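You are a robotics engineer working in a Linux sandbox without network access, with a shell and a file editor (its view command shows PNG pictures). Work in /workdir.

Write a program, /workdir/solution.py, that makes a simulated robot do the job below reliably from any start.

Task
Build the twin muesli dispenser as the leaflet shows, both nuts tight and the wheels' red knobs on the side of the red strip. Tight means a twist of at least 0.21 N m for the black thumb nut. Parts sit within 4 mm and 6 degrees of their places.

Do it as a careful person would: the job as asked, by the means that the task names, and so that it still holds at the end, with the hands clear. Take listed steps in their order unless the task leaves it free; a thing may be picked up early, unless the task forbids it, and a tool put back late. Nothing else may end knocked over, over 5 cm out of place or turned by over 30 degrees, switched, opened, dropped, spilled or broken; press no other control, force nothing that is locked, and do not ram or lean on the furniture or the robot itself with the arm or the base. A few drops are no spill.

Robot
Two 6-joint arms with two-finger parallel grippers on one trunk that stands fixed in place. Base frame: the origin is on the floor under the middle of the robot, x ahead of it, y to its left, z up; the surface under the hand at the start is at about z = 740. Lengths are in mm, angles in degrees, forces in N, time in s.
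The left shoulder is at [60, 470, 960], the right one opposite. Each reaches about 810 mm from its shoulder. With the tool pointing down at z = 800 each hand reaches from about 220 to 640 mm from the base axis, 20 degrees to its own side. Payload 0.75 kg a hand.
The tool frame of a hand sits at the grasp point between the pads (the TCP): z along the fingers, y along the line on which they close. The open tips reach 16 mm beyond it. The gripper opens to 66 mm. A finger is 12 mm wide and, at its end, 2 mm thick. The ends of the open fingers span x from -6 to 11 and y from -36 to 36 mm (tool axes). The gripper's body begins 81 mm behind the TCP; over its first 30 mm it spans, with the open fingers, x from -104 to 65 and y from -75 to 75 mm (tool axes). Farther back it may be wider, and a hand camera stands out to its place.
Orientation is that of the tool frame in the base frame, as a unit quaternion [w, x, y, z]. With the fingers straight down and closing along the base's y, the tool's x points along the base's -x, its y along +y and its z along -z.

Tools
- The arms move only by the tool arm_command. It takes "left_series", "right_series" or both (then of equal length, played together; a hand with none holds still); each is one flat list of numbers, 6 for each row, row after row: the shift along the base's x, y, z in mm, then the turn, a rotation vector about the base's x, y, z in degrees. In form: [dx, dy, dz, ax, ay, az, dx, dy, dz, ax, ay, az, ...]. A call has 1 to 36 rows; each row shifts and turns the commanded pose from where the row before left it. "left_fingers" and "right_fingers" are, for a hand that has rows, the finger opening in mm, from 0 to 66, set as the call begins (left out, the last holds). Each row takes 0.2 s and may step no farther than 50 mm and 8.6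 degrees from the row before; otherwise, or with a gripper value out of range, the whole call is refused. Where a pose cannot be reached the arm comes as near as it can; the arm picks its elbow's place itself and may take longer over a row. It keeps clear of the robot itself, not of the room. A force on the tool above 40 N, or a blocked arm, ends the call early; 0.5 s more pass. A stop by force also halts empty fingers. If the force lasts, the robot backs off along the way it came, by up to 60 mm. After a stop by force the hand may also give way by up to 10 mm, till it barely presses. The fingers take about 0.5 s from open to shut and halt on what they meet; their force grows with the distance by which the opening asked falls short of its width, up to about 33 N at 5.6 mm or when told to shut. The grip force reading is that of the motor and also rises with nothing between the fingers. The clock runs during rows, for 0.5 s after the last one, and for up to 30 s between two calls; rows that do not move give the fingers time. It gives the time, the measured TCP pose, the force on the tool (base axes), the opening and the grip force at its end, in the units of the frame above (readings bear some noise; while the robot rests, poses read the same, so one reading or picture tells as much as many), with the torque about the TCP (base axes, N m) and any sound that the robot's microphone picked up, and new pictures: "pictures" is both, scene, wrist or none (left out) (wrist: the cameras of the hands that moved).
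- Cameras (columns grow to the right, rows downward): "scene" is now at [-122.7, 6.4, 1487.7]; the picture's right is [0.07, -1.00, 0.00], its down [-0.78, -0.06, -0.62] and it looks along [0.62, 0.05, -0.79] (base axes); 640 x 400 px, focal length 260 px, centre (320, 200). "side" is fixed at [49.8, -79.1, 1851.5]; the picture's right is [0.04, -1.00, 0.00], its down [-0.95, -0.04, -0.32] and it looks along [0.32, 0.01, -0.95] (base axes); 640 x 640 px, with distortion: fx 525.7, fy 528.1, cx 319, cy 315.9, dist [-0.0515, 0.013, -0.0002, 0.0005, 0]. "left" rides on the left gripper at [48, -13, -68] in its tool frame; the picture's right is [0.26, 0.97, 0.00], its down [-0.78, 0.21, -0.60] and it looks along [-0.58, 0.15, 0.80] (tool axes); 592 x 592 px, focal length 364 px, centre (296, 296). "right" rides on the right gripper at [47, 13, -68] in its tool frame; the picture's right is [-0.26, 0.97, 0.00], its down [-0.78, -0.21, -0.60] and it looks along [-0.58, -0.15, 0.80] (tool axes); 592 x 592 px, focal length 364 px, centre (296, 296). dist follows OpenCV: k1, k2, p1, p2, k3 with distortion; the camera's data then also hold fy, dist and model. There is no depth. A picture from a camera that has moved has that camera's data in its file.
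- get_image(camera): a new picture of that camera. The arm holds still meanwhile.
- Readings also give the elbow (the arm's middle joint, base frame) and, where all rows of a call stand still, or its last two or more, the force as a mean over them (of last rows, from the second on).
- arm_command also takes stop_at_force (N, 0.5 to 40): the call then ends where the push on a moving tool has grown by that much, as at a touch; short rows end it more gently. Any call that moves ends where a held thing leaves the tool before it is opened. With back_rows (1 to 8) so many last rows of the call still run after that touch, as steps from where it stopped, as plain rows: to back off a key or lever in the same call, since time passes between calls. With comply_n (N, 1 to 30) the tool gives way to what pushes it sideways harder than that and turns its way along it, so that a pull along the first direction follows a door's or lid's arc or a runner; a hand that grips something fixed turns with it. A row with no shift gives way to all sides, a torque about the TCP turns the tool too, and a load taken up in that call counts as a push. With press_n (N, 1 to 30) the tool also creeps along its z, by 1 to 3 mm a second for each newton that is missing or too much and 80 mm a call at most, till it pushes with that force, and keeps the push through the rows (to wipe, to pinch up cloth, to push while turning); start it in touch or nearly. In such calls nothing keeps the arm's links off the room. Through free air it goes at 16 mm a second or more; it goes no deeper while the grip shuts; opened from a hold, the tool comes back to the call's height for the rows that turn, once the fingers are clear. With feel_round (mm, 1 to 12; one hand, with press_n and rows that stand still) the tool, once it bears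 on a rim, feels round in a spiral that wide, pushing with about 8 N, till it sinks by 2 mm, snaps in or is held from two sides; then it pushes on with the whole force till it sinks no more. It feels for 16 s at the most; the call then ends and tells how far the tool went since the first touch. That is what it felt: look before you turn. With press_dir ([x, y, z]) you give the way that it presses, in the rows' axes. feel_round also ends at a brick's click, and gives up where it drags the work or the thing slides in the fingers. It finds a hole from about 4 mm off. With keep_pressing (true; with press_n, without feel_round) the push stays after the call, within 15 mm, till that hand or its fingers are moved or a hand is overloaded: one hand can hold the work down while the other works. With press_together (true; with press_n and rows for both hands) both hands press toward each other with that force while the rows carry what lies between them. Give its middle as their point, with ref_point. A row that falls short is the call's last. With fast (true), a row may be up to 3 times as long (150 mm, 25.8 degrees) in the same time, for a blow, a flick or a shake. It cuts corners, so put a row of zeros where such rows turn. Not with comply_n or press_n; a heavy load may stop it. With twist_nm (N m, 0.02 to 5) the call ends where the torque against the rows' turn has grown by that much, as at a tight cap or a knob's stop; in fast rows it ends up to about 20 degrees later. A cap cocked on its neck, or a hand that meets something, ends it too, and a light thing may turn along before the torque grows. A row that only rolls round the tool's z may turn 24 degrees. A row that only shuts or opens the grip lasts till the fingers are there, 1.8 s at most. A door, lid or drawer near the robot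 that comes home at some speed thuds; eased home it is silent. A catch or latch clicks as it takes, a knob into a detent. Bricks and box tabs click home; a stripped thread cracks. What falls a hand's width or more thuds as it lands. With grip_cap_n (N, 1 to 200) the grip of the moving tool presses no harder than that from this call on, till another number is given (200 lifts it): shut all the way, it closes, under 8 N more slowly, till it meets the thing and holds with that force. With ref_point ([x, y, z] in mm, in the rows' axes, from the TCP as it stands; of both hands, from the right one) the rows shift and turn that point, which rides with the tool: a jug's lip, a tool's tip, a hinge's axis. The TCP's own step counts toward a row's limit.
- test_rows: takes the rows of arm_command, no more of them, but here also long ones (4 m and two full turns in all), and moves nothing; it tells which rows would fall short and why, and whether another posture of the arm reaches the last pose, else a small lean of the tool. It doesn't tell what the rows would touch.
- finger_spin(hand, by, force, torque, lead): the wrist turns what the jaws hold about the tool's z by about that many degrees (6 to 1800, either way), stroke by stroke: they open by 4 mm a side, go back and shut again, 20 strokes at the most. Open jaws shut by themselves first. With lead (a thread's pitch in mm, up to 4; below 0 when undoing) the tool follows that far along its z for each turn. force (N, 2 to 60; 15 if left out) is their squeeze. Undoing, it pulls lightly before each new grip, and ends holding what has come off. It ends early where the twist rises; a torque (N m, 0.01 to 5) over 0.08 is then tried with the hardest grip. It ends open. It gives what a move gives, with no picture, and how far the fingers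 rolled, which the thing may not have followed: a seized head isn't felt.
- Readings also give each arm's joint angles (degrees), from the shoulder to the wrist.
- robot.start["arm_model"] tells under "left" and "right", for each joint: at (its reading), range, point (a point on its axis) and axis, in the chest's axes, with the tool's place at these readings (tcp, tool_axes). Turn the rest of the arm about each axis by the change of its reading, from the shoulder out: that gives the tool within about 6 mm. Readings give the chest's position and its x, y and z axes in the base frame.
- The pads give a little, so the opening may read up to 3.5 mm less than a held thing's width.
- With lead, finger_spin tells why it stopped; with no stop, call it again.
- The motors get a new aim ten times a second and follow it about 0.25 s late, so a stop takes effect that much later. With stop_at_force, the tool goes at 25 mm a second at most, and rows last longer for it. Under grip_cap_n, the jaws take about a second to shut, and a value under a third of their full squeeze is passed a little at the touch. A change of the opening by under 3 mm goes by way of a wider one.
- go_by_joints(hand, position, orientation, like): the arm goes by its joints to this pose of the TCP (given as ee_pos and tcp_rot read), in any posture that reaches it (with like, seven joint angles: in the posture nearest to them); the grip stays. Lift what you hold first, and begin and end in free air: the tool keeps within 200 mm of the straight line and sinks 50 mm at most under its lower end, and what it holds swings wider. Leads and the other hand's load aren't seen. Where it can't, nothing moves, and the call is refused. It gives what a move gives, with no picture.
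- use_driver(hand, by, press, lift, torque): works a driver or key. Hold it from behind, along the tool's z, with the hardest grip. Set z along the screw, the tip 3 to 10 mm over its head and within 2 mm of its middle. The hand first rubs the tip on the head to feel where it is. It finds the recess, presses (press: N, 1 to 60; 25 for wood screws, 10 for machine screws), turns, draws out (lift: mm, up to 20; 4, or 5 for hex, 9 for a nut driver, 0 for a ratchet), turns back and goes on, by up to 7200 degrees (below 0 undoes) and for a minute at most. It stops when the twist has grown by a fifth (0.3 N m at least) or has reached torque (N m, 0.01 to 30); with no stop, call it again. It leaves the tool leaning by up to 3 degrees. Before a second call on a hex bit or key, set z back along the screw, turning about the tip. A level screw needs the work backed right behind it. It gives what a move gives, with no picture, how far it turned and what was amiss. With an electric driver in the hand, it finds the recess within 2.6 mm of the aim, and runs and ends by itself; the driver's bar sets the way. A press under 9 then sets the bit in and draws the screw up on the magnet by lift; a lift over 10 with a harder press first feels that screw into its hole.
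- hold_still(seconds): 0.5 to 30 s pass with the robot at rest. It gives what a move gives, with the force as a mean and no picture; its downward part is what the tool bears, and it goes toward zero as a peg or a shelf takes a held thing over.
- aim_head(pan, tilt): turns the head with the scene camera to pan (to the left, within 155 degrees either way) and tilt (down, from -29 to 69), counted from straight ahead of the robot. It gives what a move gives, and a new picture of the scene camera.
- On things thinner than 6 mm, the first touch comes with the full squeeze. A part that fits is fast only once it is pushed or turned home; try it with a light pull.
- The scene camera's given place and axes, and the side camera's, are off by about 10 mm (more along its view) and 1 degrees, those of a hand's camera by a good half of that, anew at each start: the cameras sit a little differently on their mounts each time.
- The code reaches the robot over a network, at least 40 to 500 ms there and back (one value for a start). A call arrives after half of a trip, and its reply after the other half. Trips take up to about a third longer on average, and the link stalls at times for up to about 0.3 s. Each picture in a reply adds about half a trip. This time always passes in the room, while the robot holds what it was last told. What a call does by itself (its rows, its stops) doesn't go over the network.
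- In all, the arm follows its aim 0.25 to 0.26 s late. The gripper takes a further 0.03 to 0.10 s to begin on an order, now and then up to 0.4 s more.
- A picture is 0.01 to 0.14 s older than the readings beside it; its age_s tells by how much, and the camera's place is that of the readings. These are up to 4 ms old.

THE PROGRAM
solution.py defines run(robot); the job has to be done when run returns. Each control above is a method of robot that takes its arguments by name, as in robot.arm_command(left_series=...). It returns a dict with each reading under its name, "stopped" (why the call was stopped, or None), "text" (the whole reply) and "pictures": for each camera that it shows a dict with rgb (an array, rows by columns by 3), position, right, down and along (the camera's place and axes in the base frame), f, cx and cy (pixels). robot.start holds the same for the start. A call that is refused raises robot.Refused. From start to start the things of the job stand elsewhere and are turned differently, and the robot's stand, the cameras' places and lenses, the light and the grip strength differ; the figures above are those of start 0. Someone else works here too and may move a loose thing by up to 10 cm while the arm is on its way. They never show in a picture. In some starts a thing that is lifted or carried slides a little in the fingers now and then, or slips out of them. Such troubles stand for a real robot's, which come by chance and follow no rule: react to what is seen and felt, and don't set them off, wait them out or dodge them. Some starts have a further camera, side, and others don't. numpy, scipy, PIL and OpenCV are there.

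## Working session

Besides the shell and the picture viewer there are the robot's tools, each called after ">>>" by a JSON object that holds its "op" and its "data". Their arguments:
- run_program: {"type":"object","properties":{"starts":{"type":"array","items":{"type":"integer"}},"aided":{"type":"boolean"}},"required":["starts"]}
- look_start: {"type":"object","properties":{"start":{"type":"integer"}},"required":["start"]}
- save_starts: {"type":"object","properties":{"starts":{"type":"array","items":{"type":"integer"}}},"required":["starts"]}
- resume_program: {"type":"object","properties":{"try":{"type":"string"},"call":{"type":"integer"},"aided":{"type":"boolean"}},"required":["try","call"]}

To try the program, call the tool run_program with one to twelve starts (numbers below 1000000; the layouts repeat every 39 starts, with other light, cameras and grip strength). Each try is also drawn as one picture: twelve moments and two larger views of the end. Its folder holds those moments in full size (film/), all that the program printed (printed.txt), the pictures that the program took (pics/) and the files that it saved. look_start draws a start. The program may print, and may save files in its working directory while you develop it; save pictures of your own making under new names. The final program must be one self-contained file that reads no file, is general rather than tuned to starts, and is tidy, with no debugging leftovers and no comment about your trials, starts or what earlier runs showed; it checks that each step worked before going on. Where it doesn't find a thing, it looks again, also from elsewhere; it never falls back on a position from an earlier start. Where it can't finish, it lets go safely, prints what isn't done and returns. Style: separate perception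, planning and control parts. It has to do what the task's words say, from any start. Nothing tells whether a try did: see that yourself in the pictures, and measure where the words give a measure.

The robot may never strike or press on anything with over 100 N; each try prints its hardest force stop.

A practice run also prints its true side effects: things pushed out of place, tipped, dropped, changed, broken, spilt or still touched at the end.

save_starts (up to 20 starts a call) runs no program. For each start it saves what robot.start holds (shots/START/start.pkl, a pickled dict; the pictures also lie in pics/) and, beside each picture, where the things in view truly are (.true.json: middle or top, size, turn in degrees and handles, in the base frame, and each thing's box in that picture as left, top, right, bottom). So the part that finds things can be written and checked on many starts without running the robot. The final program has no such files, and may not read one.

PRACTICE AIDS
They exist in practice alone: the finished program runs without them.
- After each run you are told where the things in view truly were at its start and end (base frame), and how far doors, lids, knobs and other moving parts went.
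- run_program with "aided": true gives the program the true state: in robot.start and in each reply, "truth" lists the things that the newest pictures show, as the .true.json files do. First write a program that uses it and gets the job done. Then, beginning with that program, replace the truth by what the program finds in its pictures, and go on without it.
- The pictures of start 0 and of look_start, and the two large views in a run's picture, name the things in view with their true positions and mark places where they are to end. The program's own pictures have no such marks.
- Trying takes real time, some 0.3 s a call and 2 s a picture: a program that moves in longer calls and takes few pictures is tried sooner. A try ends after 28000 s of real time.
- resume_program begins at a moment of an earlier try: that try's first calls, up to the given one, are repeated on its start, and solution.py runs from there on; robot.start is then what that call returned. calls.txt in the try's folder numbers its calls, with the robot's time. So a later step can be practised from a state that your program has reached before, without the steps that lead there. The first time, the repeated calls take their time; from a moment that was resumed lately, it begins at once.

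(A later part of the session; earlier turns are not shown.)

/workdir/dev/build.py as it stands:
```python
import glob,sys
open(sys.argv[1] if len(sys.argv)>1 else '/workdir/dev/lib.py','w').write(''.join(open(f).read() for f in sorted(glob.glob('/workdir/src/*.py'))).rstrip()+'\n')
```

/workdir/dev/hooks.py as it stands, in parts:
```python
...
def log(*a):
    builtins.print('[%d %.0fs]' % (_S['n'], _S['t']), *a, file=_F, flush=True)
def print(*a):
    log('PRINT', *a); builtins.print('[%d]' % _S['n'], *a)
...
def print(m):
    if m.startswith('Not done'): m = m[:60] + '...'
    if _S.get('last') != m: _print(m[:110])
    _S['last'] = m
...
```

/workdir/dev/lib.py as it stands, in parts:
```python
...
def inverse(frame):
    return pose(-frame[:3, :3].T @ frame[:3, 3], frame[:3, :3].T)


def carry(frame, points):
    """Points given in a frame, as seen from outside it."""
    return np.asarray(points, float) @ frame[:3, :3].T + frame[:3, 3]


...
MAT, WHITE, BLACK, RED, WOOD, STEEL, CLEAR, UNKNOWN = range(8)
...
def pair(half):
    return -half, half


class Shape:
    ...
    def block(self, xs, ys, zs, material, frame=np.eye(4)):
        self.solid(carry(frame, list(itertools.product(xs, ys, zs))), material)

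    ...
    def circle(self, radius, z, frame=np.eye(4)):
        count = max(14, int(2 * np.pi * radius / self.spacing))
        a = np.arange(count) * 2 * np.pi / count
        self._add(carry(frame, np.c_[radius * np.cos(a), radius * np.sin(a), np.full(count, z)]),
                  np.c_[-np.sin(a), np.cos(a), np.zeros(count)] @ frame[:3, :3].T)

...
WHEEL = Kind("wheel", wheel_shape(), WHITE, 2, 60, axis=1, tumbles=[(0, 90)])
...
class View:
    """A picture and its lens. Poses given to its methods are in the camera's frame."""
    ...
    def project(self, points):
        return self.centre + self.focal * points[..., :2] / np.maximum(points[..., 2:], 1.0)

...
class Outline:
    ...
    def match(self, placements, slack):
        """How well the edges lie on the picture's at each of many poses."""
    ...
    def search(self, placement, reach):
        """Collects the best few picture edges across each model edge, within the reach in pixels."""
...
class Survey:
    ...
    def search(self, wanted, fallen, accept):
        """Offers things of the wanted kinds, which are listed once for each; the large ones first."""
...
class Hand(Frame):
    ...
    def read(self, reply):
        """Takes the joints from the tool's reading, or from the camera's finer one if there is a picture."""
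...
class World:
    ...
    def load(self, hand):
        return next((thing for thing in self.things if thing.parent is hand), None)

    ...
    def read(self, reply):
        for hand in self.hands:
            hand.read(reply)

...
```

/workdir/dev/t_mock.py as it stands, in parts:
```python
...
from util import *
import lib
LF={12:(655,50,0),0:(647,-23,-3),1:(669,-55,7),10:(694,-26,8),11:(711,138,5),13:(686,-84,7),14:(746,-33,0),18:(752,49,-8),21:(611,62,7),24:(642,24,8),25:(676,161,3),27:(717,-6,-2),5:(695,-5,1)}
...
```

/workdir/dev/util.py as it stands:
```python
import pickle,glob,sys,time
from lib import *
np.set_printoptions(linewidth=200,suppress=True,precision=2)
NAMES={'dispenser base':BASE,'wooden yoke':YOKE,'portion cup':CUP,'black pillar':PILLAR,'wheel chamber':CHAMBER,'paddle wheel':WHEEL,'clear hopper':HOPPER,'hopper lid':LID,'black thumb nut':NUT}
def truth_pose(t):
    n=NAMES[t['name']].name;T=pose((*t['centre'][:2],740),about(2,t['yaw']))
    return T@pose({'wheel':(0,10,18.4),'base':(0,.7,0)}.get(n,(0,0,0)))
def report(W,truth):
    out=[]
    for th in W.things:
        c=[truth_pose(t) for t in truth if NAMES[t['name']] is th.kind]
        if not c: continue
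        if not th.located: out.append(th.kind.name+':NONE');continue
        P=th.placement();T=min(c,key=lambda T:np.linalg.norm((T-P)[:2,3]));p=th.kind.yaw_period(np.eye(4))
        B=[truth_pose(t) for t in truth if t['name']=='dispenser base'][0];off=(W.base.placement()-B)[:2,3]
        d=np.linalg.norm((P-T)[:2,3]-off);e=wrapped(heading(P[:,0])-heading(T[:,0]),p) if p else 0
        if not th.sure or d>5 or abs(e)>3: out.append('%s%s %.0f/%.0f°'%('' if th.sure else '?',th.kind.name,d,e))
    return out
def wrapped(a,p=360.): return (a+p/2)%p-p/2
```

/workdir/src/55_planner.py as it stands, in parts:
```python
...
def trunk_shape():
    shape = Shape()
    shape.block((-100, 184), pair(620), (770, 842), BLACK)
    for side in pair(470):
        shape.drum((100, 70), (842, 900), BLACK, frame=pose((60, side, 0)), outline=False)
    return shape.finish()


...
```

>>> {"op": "run_program", "data": {"starts": [21], "aided": true}}

```text
start 21: the program ran to its end; ended at 124 s after 19 calls; force stops 0; side effects: none; picture: runs/015_start21/film.png
truly, at the start (base frame, mm): dispenser base middle [376.0, 105.0, 801.0], turned -97.0 degrees; wooden yoke middle [221.0, 98.0, 745.0], turned -93.0 degrees; portion cup middle [374.0, 350.0, 761.0], turned -100.0 degrees; black pillar middle [602.0, 489.0, 780.0], turned -164.0 degrees; wheel chamber middle [536.0, 150.0, 777.0], turned 72.0 degrees; paddle wheel middle [219.0, 318.0, 758.0], turned -59.0 degrees; clear hopper middle [511.0, 355.0, 794.0], turned -139.0 degrees; hopper lid middle [402.0, 532.0, 756.0], turned 148.0 degrees; portion cup middle [290.0, -341.0, 761.0], turned 81.0 degrees; black pillar middle [499.0, -24.0, 780.0], turned -121.0 degrees; wheel chamber middle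 [448.0, -120.0, 777.0], turned -31.0 degrees; paddle wheel middle [335.0, -249.0, 758.0], turned -73.0 degrees; clear hopper middle [531.0, -246.0, 794.0], turned -74.0 degrees; hopper lid middle [313.0, -454.0, 756.0], turned -108.0 degrees; black thumb nut middle [265.0, 422.0, 748.0], turned 71.0 degrees; black thumb nut middle [274.0, -155.0, 748.0], turned 21.0 degrees
truly, at the end (base frame, mm): dispenser base middle [376.0, 105.0, 801.0], turned -97.0 degrees; wooden yoke middle [221.0, 98.0, 745.0], turned -93.0 degrees; portion cup middle [374.0, 350.0, 761.0], turned -100.0 degrees; black pillar middle [602.0, 489.0, 780.0], turned -164.0 degrees; wheel chamber middle [536.0, 150.0, 777.0], turned 72.0 degrees; paddle wheel middle [219.0, 318.0, 758.0], turned -59.0 degrees; clear hopper middle [511.0, 355.0, 794.0], turned -139.0 degrees; hopper lid middle [402.0, 532.0, 756.0], turned 148.0 degrees; portion cup middle [290.0, -341.0, 761.0], turned 81.0 degrees; black pillar middle [499.0, -24.0, 780.0], turned -121.0 degrees; wheel chamber middle [448.0, -120.0, 777.0], turned -31.0 degrees; paddle wheel middle [335.0, -249.0, 758.0], turned -73.0 degrees; clear hopper middle [531.0, -246.0, 794.0], turned -74.0 degrees; hopper lid middle [313.0, -454.0, 756.0], turned -108.0 degrees; black thumb nut middle [265.0, 422.0, 748.0], turned 71.0 degrees; black thumb nut middle [274.0, -155.0, 748.0], turned 21.0 degrees
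[{'name': 'wheel chamber', 'centre': [536.0, 150.0, 777.0], 'size': [56.0, 56.0, 74.0], 'yaw': 72.0, 'tilt': 0, 'foot_top_z': [740.0, 814.0]}, {'name': 'paddle wheel', 'centre': [219.0, 318.0, 758.0], 'size': [42.0, 88.0, 36.0], 'yaw': -59.0, 'tilt': 0, 'foot_top_z': [740.0, 776.0]}, {'name': 'wheel chamber', 'centre': [448.0, -120.0, 777.0], 'size': [56.0, 56.0, 74.0], 'yaw': -31.0, 'tilt': 0, 'foot_top_z': [740.0, 814.0]}, {'name': 'paddle wheel', 'centre': [335.0, -249.0, 758.0], 'size': [42.0, 88.0, 36.0], 'yaw': -73.0, 'tilt': 0, 'foot_top_z': [740.0, 776.0]}]
[19] Not done: the cup at -50 mm along the base, the cup at +50 m...
calls 19 sim 124 real 162 cpu 59
```

```bash
cd /workdir/dev; export OMP_NUM_THREADS=1; grep -E "view|wheel|SB" ../runs/015_start21/log.txt | cut -c1-200 | tail; python - <<'EOF'
from util import *
V=pickle.load(open('/workdir/runs/015_start21/views.pkl','rb'))
ims=[]
for pic,C,Wp in V:
    v=View(pic); im=(np.clip((pic['rgb']/255.)**0.6,0,1)*255).astype(np.uint8)[...,::-1].copy()
    for (x,z),c in ((184,842),(0,255,0)),((184,770),(0,0,255)),((160,740),(255,0,0)):
        P=carry(inverse(C),[(x,y,z) for y in range(0,600,15)]);P=P[P[:,2]>20]
        for p in v.project(P): cv2.circle(im,tuple(np.rint(p).astype(int).tolist()),2,c,-1)
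    ims.append(im); print(C[:3,3],C[:3,2],carry(Wp,WHEEL.shape.middle))
while len(ims)<6: ims.append(ims[0]*0)
cv2.imwrite('/workdir/tmp/m.png',np.vstack([np.hstack(ims[:3]),np.hstack(ims[3:])]))
EOF
```

```text
[6 30s]  look l bas 0.88/717/4 yok 0.90/285/2 cha 0.86/201/34 hop 0.78/240/3 cha 0.90/196/10 pil 0.96/71/1  F[-1.  1. -0.] op 66.0 unsure ['cup', 'cup', 'pillar', 'nut', 'nut', 'wheel', 'wheel', 'hopp
[8 58s]  look r bas 0.86/779/9 yok 0.90/204/0 cha 0.88/94/1 cha 0.85/101/0 pil 0.96/99/0 hop 0.72/321/7 lid 0.82/102/0 cup 0.78/106/3 nut 0.92/46/1  F[5. 8. 2.] op 65.9 unsure ['cup', 'pillar', 'nut',
[9 69s]  look r hop 0.88/419/5 lid 0.95/174/2 cup 0.86/115/2  F[2. 0. 2.] op 65.9 unsure ['pillar', 'nut', 'wheel', 'wheel'] 1.5s
[10 74s]  look r bas 0.84/555/1 hop 1.00/249/1 cha 0.89/217/0 cup 0.84/134/1 cha 0.79/154/0 hop 0.87/124/0 pil 0.97/56/0 lid 0.90/36/1 cup 0.72/44/0 lid 0.90/36/0 whe 0.89/154/0 nut 0.88/46/0  F[ 1.  
[13 91s] wheel [223.7 316.  758.7]
[14 99s] view [-0.9 -0.2 -0.4]
[15 103s] view [-0.7 -0.3 -0.7]
[16 107s] view [-0.3 -0.4 -0.9]
[17 111s] view [ 0.  -0.5 -0.9]
[18 116s] view [-0.5 -0.8 -0.4]
[414.9  353.77 887.11] [-0.9  -0.16 -0.4 ] [223.75 316.   758.66]
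[331.7  372.29 928.48] [-0.67 -0.28 -0.69] [223.76 316.04 758.66]
[ 269.69  399.94 1003.47] [-0.3  -0.35 -0.89] [223.85 316.   758.65]
[ 198.9   426.47 1001.4 ] [-0.   -0.46 -0.89] [223.75 316.06 758.65]
[309.49 505.36 889.14] [-0.46 -0.79 -0.41] [223.66 316.06 758.65]
```

View /workdir/tmp/m.png

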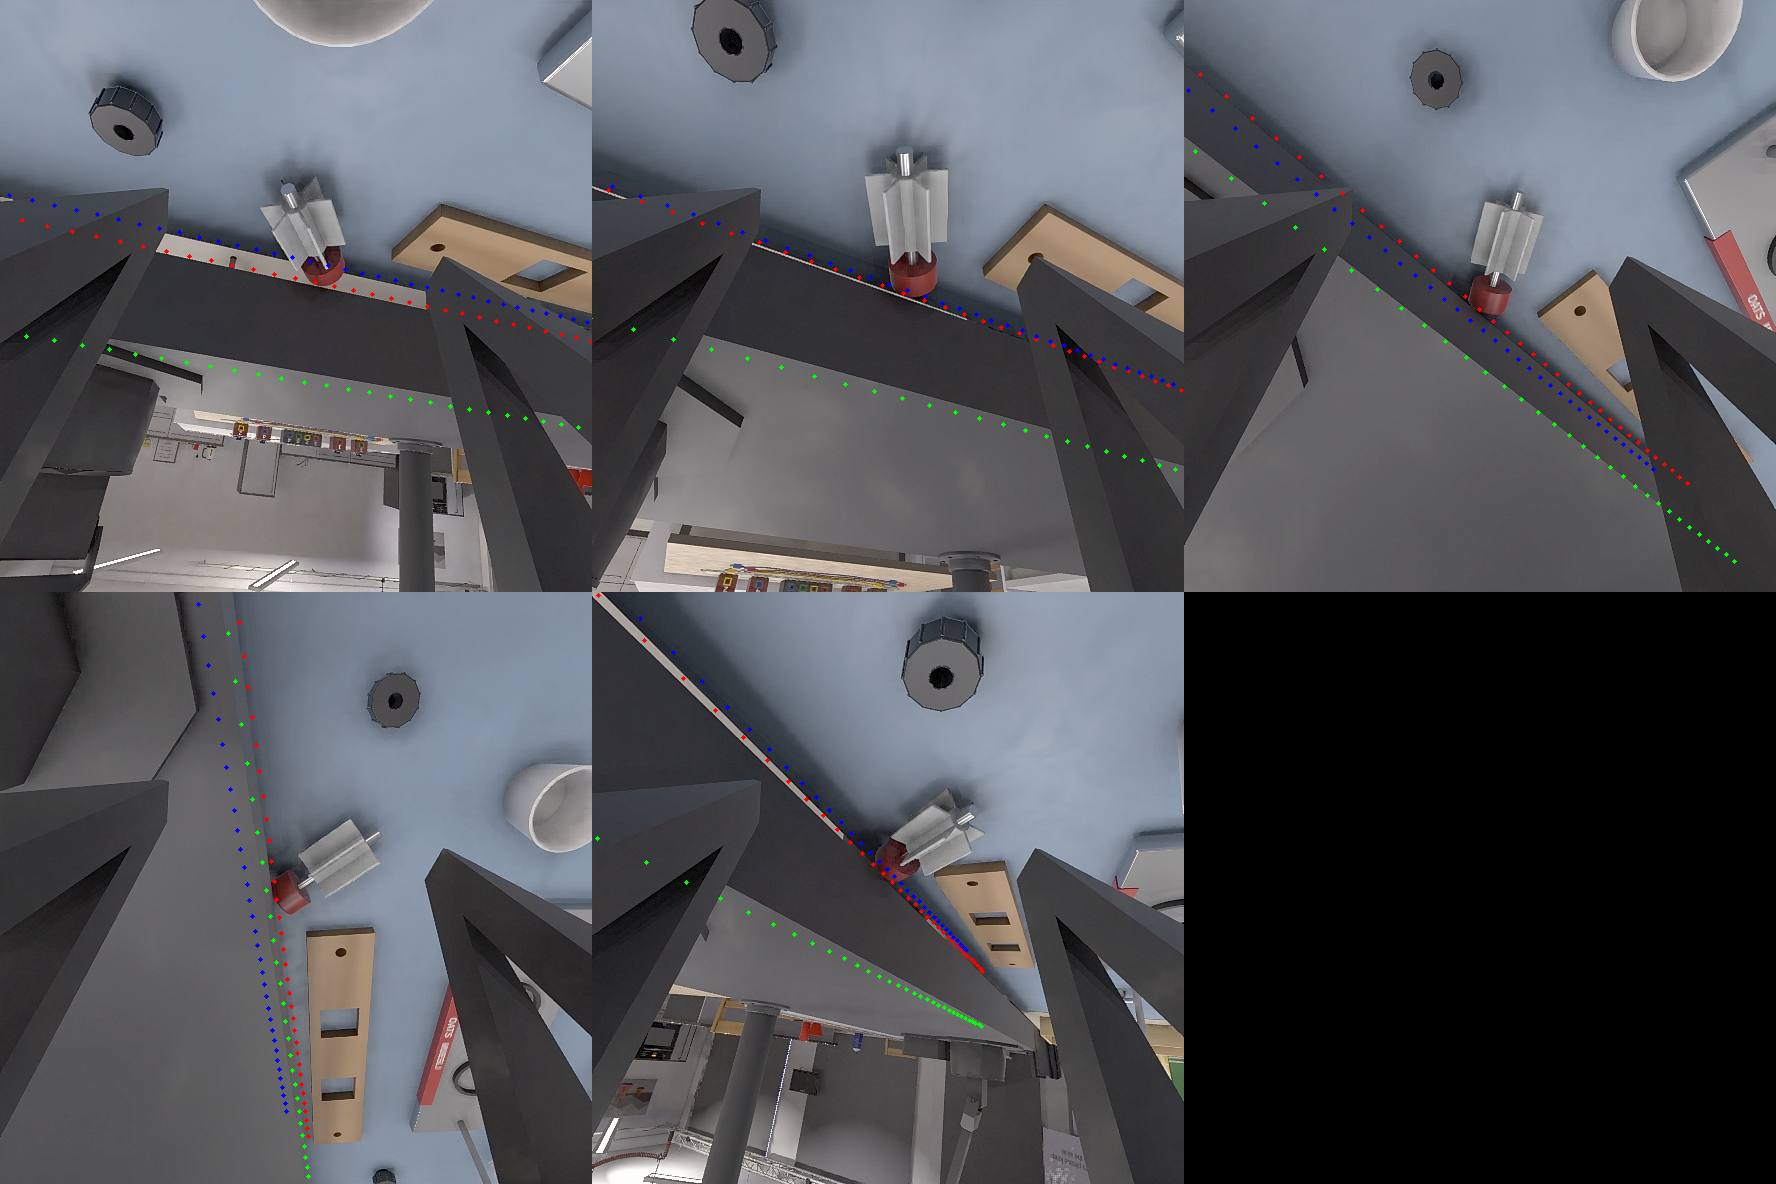

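```bash
cd /workdir; export OMP_NUM_THREADS=1; python - <<'EOF'
def sub(f, a, b):
    s=open(f).read(); assert s.count(a)==1,(f,a,s.count(a)); open(f,'w').write(s.replace(a,b))
sub('src/55_planner.py','shape.block((-100, 184), pair(620), (770, 842), BLACK)','shape.block((-100, 177), pair(620), (770, 835), BLACK)')
sub('src/55_planner.py','(842, 900)','(835, 900)')
EOF
python dev/build.py; cd dev; (timeout 550 python t_mock.py 21 0 drop=hopper:1 1 2 drop=hopper:2 3 > ../tmp/a.txt 2>&1 &  timeout 550 python t_mock.py drop=chamber:1 4 drop=chamber:2 5 drop=chamber:3 6 drop=cup:2 7 drop=nut:2 8 > ../tmp/b.txt 2>&1; wait); cat ../tmp/a.txt ../tmp/b.txt
```

```text
21 calls 508 sim 1056 cpu 71 Rwhe s0/288 s0/288 
     The dispenser is built.
 0 calls 484 sim 996 cpu 45 s0/288 s0/288 
     The dispenser is built.
 1 calls 556 sim 1168 cpu 57 s0/288 s0/288 
     Setback: the left arm was stopped (the held thing left the tool). Rhop90 Rhop 
     The dispenser is built.
 2 calls 532 sim 1117 cpu 62 s0/288 s0/288 
     Setback: the left arm was stopped (the held thing left the tool). Rhop 
     The dispenser is built.
 3 calls 554 sim 1158 cpu 64 s0/288 s0/288 
     Setback: the left arm was stopped (the held thing left the tool). Rhop90 Rhop 
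     The dispenser is built.
 4 calls 558 sim 1185 cpu 78 s0/288 s0/288 
     Setback: the left arm was stopped (the held thing left the tool). Rcha90 Rcha 
     The dispenser is built.
Traceback (most recent call last):
  File "/workdir/dev/t_mock.py", line 74, in <module>
    else: main(int(a),drop)
          ~~~~^^^^^^^^^^^^^
  File "/workdir/dev/t_mock.py", line 67, in main
    job.run()
    ~~~~~~~^^
  File "/workdir/dev/lib.py", line 2313, in run
    self.assemble()
    ~~~~~~~~~~~~~^^
  File "/workdir/dev/lib.py", line 2326, in assemble
    self.fasten(place)
    ~~~~~~~~~~~^^^^^^^
  File "/workdir/dev/lib.py", line 2522, in fasten
    Tightening(arm, nut, stroke).run()
    ~~~~~~~~~~~~~~~~~~~~~~~~~~~~~~~~^^
  File "/workdir/dev/t_mock.py", line 65, in tighten
    out.append('s%.0f/%d'%(180-lean(self.stroke.grip.tool),self.stroke.angle));TG(self)
                                                                               ~~^^^^^^
  File "/workdir/dev/lib.py", line 2277, in run
    turned = self.make_stroke()
  File "/workdir/dev/lib.py", line 2267, in make_stroke
    turned += self.turn(self.stroke.angle - turned)
              ~~~~~~~~~^^^^^^^^^^^^^^^^^^^^^^^^^^^^
  File "/workdir/dev/lib.py", line 2253, in turn
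    self.arm.screw(axis, 4 if self.twists[-1] > 0.15 else 10)
    ~~~~~~~~~~~~~~^^^^^^^^^^^^^^^^^^^^^^^^^^^^^^^^^^^^^^^^^^^
  File "/workdir/dev/lib.py", line 2061, in screw
    stopped = self.play([self.linkage.tool(joints) for joints in commands], **options)
  File "/workdir/dev/lib.py", line 2000, in play
    self.call("arm_command", **{f"{name}_series": rows.tolist()}, pictures=pictures, **options)
    ~~~~~~~~~^^^^^^^^^^^^^^^^^^^^^^^^^^^^^^^^^^^^^^^^^^^^^^^^^^^^^^^^^^^^^^^^^^^^^^^^^^^^^^^^^^
  File "/workdir/dev/lib.py", line 1969, in call
    self.reply = getattr(self.robot, control)(**arguments)
                 ~~~~~~~~~~~~~~~~~~~~~~~~~~~~^^^^^^^^^^^^^
  File "/workdir/dev/t_mock.py", line 41, in arm_command
    return s.reply(name)
           ~~~~~~~^^^^^^
  File "/workdir/dev/t_mock.py", line 18, in reply
    assert L.room(q)>-9,('limit',q)
           ^^^^^^^^^^^^
AssertionError: ('limit', array([ 44.4 ,  70.88,  12.71,  -7.38, 100.8 ,  68.18]))
```

```bash
cd /workdir/dev; export OMP_NUM_THREADS=1; sed -i 's/^import lib$/import lib\nServo.FRICTION=Servo.FRICTION*0;Servo.LOADED_FRICTION=Servo.FRICTION/' t_mock.py; (timeout 550 python t_mock.py drop=cup:1 9 drop=pillar:1 10 drop=nut:1 11 drop=wheel:1 13 drop=lid:1 14 > ../tmp/a.txt 2>&1 &  timeout 550 python t_mock.py drop=chamber:2 5 drop=chamber:3 6 drop=cup:2 7 drop=nut:2 8 > ../tmp/b.txt 2>&1; wait); cat ../tmp/a.txt ../tmp/b.txt | cut -c1-200
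```

```text
 9 calls 552 sim 1161 cpu 70 Rnut 
     Setback: the left arm was stopped (the held thing left the tool). Rcup s0/288 s0/288 
     The dispenser is built.
10 calls 567 sim 1168 cpu 61 
     Setback: the right arm was stopped (the held thing left the tool). Rpil s8/136 s0/288 
     The dispenser is built.
11 calls 591 sim 1197 cpu 53 
     Setback: the right arm was stopped (the held thing left the tool). Rnut s24/104 s0/288 
     The dispenser is built.
13 calls 530 sim 1104 cpu 73 
     Setback: the right arm was stopped (the held thing left the tool). Rwhe s0/288 s0/288 
     The dispenser is built.
14 calls 524 sim 1122 cpu 59 Rnut s0/288 s0/288 
     Setback: the right arm was stopped (the held thing left the tool). 
     Setback: there is no way to take the lid to its place. 
     Not done: the lid at -50 mm along the base, the lid at +50 mm along the base.
 5 calls 551 sim 1149 cpu 60 
     Setback: the right arm was stopped (the held thing left the tool). Rcha s0/288 s8/168 
     The dispenser is built.
 6 calls 588 sim 1233 cpu 76 s0/288 s0/288 
     Setback: the left arm was stopped (the held thing left the tool). Rcha180 Rcha90 Rcha 
     The dispenser is built.
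 7 calls 558 sim 1169 cpu 69 
     Setback: the left arm was stopped (the held thing left the tool). Rcup83 Rcup s0/288 s0/288 
     The dispenser is built.
 8 calls 558 sim 1167 cpu 83 
     Setback: the left arm was stopped (the held thing left the tool). Rnut90 Rnut s0/288 s0/288 
     The dispenser is built.
```

```bash
cd /workdir; sed -n '/^@dataclass/,$p' src/30_edges.py | head -120; sed -n 1,40p dev/t_world.py
```

```text
@dataclass
class Sighting:
    """A thing's pose in a camera's frame, with the information and the remaining pull of the picture's edges."""
    placement: np.ndarray
    information: np.ndarray
    pull: np.ndarray
    support: float = 1.0
    edges: int = 0
    surprise: float = 0.0


def settle(outline, placement, expected, prior, spreads):
    """Moves a pose onto the picture's edges, trusting ever closer ones only."""
    for spread in spreads:
        outline.search(placement, int(2.5 * spread) + 1)
        for _ in range(3):
            gaps, weights, jacobian = outline.misfit(placement, spread)
            weighted = jacobian.T * weights / max(spread, 1.2) ** 2
            pull = weighted @ gaps - prior @ step_between(expected, placement)
            placement = nudged(placement, np.linalg.solve(weighted @ jacobian + prior, pull))
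    return placement


def likely_poses(outline, expected, covariance, count):
    """Tries a grid of poses over the doubt; gives the best few distinct ones, and the grid's step in pixels."""
    outline.search(expected, 1)
    jacobian = outline.misfit(expected, 1.0)[2]
    root = np.linalg.cholesky(covariance)
    motions, directions = np.linalg.eigh(root.T @ jacobian.T @ jacobian @ root / len(outline))
    motions = np.sqrt(np.maximum(motions, 1e-9))
    if motions.max() < 0.8:
        return [expected], 1
    for slack in 1, 2, 3, 5, 8, 12:
        halves = np.floor(3.2 * motions / (1.1 * slack) + 0.35).astype(int)
        if np.prod(2 * halves + 1.0) <= 40000:
            break
    cells = np.indices(2 * halves + 1).reshape(6, -1).T - halves
    scaled = cells * 1.1 * slack / motions
    near = (scaled ** 2).sum(1) < 3.6 ** 2
    cells, scaled = cells[near], scaled[near]
    steps = scaled @ (root @ directions).T
    poses = np.tile(expected, (len(steps), 1, 1))
    poses[:, :3, :3] = turn(steps[:, 3:]) @ expected[:3, :3]
    poses[:, :3, 3] += steps[:, :3]
    scores = outline.match(poses, slack) - 0.003 * (scaled ** 2).sum(1)
    best = []
    while len(best) < count and scores.max() > -np.inf:
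        best.append(scores.argmax())
        scores[np.abs(cells - cells[best[-1]]).max(1) <= 1] = -np.inf
    return poses[best], slack


def sight(view, shape, expected, covariance, others=(), behind=UNKNOWN, tries=4):
    """Looks for a thing within the doubt about its expected pose. None if too little of it is in view."""
    outline = Outline(view, shape, expected, others, behind, gap=5.0)
    if len(outline) < 10:
        return None
    covariance = covariance + 1e-6 * np.eye(6)
    prior = np.linalg.inv(covariance)
    starts, slack = likely_poses(outline, expected, covariance, tries)

    def surprise(placement):
        step = step_between(expected, placement)
        return step @ prior @ step

    def merit(start):
        local = outline if slack < 3 else Outline(view, shape, start, others, behind, gap=5.0)
        if len(local) < 10:
            return -1.0, start
        placement = settle(local, start, expected, prior, [s for s in (8, 5, 3, 2, 1.3) if s <= slack + 1.5])
        return local.support(placement) - 0.006 * surprise(placement), placement

    placement = max(map(merit, starts), key=lambda found: found[0])[1]
    outline = Outline(view, shape, placement, others, behind)
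    if len(outline) < 12:
        return None
    placement = settle(outline, placement, expected, prior, (1.5, 1.0))
    gaps, weights, jacobian = outline.misfit(placement, 1.0)
    weighted = jacobian.T * weights / 1.2 ** 2
    towards = carry(placement, outline.points).mean(0)
    floor = block_diag(np.outer(towards, towards) * 0.004 ** 2 + 0.15 ** 2 * np.eye(3), 0.15 ** 2 * np.eye(3))
    floor = lever(placement[:3, 3] - towards) @ floor @ lever(placement[:3, 3] - towards).T
    damping = np.linalg.inv(np.eye(6) + weighted @ jacobian @ floor)
    return Sighting(placement, damping @ weighted @ jacobian, damping @ weighted @ gaps,
                    outline.support(placement), len(outline), surprise(placement))


from util import *
for a in sys.argv[1:]:
    L=pickle.load(open(f'/workdir/runs/008_start{a}/log.pkl','rb'));W=World(L[0][2])
    print('==',a,[W.find_fingers(h,L[0][2]['pictures'][h.name]) for h in W.hands])
    r=[r for t,s,r in L if t=='scene'][0];W.read(r);W.glimpse(r['pictures']['scene']);truth=r['truth']
    looks=[(s,r) for t,s,r in L if t=='look'];txt=''
    for k in (4,10,3,2,1,0,5,9,8,7,6,11):
        s,r=looks[k];t0=time.time();W.read(r);h=[h for h in W.hands if h.name==s][0]
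        seen=W.look(h,r['pictures'][s]);txt+=' %d/%d(%.0fs)'%(len(seen),len(W.unsure()),time.time()-t0)
        bad=[x for x in report(W,truth) if x[0]!='?' and 'NONE' not in x]
        if bad:txt+=str(bad)
    print(txt,report(W,truth),flush=True)
```

```bash
cd /workdir; python - <<'EOF'
import glob,re,numpy as np
for f in sorted(glob.glob('runs/01[234]*/log.txt')):
    L=open(f).read().split('\n'); last=None;k=0
    for l in L:
        m=re.match(r'\[(\d+) (\d+)s\] PICK (\w+)',l)
        if m: last=None;k=0;t0=int(m.group(2));name=m.group(3)
        m=re.search(r'inhand\[([^\]]*)\]',l)
        if m:
            v=np.array([float(x) for x in m.group(1).split()]);k+=1
            if last is not None and np.abs(v-last).max()>4.5: print(f[5:-8],name,'look',k,l[:14],'dt',int(re.match(r'\[\d+ (\d+)s',l).group(1))-t0,(v-last).round(1),'off' in l)
            if last is None and np.abs(v).max()>6: print(f[5:-8],name,'FIRST',l[:14],v)
            last=v
        if 'left the tool' in l and 'TEXT' in l or 'lost its load' in l: print('   DROP',f[5:-8],name,'after look',k,l[:100])
EOF
```

```text
   DROP 013_start1 nut after look 11 [1380 3748s] TEXT arm_command stopped in row 24 (left hand): the held thing left the tool; the comma
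   DROP 013_start22 nut after look 7 [292 952s] TEXT arm_command stopped in row 22 (left hand): the held thing left the tool; the command
   DROP 013_start22 nut after look 7 [341 1092s] TEXT arm_command stopped in row 27 (left hand): the held thing left the tool; the comman
   DROP 013_start22 nut after look 7 [373 1188s] TEXT arm_command stopped in row 25 (left hand): the held thing left the tool; the comman
   DROP 013_start22 nut after look 7 [402 1265s] TEXT arm_command stopped in row 22 (left hand): the held thing left the tool; the comman
   DROP 013_start22 nut after look 7 [430 1338s] TEXT arm_command stopped in row 11 (left hand): the held thing left the tool; the comman
   DROP 013_start22 nut after look 7 [515 1557s] TEXT arm_command stopped in row 11 (left hand): the held thing left the tool; the comman
   DROP 013_start22 nut after look 7 [524 1586s] TEXT arm_command stopped in row 8 (left hand): the held thing left the tool; the command
   DROP 013_start22 nut after look 7 [555 1675s] TEXT arm_command stopped in row 12 (left hand): the held thing left the tool; the comman
   DROP 013_start22 nut after look 7 [572 1725s] TEXT arm_command stopped in row 8 (left hand): the held thing left the tool; the command
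   DROP 013_start22 nut after look 7 [583 1757s] TEXT arm_command stopped in row 8 (left hand): the held thing left the tool; the command
   DROP 013_start22 nut after look 7 [596 1793s] TEXT arm_command stopped in row 9 (left hand): the held thing left the tool; the command
   DROP 013_start22 nut after look 7 [632 1878s] TEXT arm_command stopped in row 8 (left hand): the held thing left the tool; the command
   DROP 013_start22 nut after look 7 [689 2021s] TEXT arm_command stopped in row 10 (left hand): the held thing left the tool; the comman
   DROP 013_start22 nut after look 7 [703 2064s] TEXT arm_command stopped in row 19 (left hand): the held thing left the tool; the comman
   DROP 013_start22 nut after look 7 [712 2097s] TEXT arm_command stopped in row 17 (left hand): the held thing left the tool; the comman
   DROP 013_start22 nut after look 7 [728 2146s] TEXT arm_command stopped in row 12 (left hand): the held thing left the tool; the comman
   DROP 013_start22 nut after look 7 [741 2184s] TEXT arm_command stopped in row 6 (left hand): the held thing left the tool; the command
   DROP 013_start22 nut after look 7 [777 2295s] TEXT arm_command stopped in row 8 (left hand): the held thing left the tool; the command
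   DROP 013_start22 nut after look 7 [797 2359s] TEXT arm_command stopped in row 14 (left hand): the held thing left the tool; the comman
   DROP 013_start22 nut after look 7 [829 2466s] TEXT arm_command stopped in row 7 (left hand): the held thing left the tool; the command
   DROP 013_start22 nut after look 7 [840 2509s] TEXT arm_command stopped in row 16 (left hand): the held thing left the tool; the comman
   DROP 013_start22 nut after look 7 [873 2615s] TEXT arm_command stopped in row 17 (left hand): the held thing left the tool; the comman
   DROP 013_start22 nut after look 7 [888 2661s] TEXT arm_command stopped in row 8 (left hand): the held thing left the tool; the command
   DROP 013_start22 nut after look 7 [906 2720s] TEXT arm_command stopped in row 18 (left hand): the held thing left the tool; the comman
   DROP 013_start3 nut after look 7 [661 1840s] TEXT arm_command stopped in row 16 (left hand): the held thing left the tool; the comman
   DROP 013_start3 nut after look 7 [717 1982s] TEXT arm_command stopped in row 19 (left hand): the held thing left the tool; the comman
   DROP 013_start3 nut after look 7 [1528 4036s] TEXT arm_command stopped in row 17 (left hand): the held thing left the tool; the comma
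   DROP 013_start6 yoke after look 1 [73 294s] TEXT arm_command stopped in row 15 (left hand): the held thing left the tool; the commande
   DROP 013_start6 nut after look 5 [421 1368s] TEXT arm_command stopped in row 6 (left hand): the held thing left the tool; the command
   DROP 013_start6 nut after look 5 [653 1977s] TEXT arm_command stopped in row 5 (left hand): the held thing left the tool; the command
   DROP 013_start6 nut after look 5 [688 2074s] TEXT arm_command stopped in row 5 (left hand): the held thing left the tool; the command
   DROP 013_start6 nut after look 5 [739 2226s] TEXT arm_command stopped in row 26 (left hand): the held thing left the tool; the comman
   DROP 013_start6 nut after look 5 [773 2339s] TEXT arm_command stopped in row 31 (left hand): the held thing left the tool; the comman
   DROP 013_start6 nut after look 5 [785 2392s] TEXT arm_command stopped in row 27 (left hand): the held thing left the tool; the comman
   DROP 013_start6 nut after look 5 [885 2755s] TEXT arm_command stopped in row 24 (left hand): the held thing left the tool; the comman
   DROP 013_start6 nut after look 5 [899 2811s] TEXT arm_command stopped in row 29 (left hand): the held thing left the tool; the comman
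   DROP 013_start6 nut after look 5 [934 2930s] TEXT arm_command stopped in row 17 (left hand): the held thing left the tool; the comman
   DROP 013_start6 nut after look 5 [1032 3258s] TEXT arm_command stopped in row 32 (left hand): the held thing left the tool; the comma
   DROP 013_start6 nut after look 5 [1066 3385s] TEXT arm_command stopped in row 18 (left hand): the held thing left the tool; the comma
   DROP 013_start6 nut after look 5 [1239 3955s] TEXT arm_command stopped in row 5 (left hand): the held thing left the tool; the comman
014_start0 wheel look 6 [333 1261s]  l dt 38 [ 0.8  0.  -0.1 -0.7  6.5  0.1] True
014_start1 cup look 4 [23 133s]  loo dt 31 [ 3.6 -0.3 -5.5  0.3  0.8 -0.1] True
014_start1 wheel look 2 [340 1235s]  l dt 23 [-0.5  0.2  0.4  2.8  4.6  0.2] True
014_start1 lid FIRST [426 1559s]  l [-0.6  6.4  2.5 -0.2 -0.4  0.5]
014_start11 cup look 9 [27 142s]  loo dt 43 [ 0.4  0.1 -0.6  2.8  0.8  4.8] True
014_start11 cup look 19 [40 198s]  loo dt 99 [ 0.3  0.  -0.4  0.5  6.1 -0.5] True
014_start11 cup look 24 [45 220s]  loo dt 121 [ 0.4  0.  -0.3  0.4  5.6 -0.3] True
014_start11 cup look 7 [78 367s]  loo dt 38 [-1.5 -1.5 -6.7  2.  14.8  4.5] True
014_start11 cup look 8 [79 374s]  loo dt 45 [ 0.8 -0.3 -4.6  0.1 -1.6 -0.5] True
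014_start11 cup look 12 [83 389s]  loo dt 60 [-6.4  2.3  1.8  2.5 -2.3  2.1] True
014_start11 cup look 43 [119 534s]  lo dt 205 [-0.6  0.6  9.   0.3  4.8 -0.6] True
   DROP 014_start16 wheel after look 1 [330 1156s] TEXT arm_command stopped in row 6 (right hand): the held thing left the tool; the comman
   DROP 014_start20 pillar after look 0 [43 178s] TEXT arm_command stopped in row 8 (left hand): the held thing left the tool; the commanded
014_start20 wheel look 7 [354 1172s]  l dt 36 [ 0.  -0.2  1.1  0.7  6.5  0.4] True
014_start23 wheel look 5 [357 1195s]  l dt 31 [ 0.1  0.  -0.5 -0.7 -5.6  0.1] True
```

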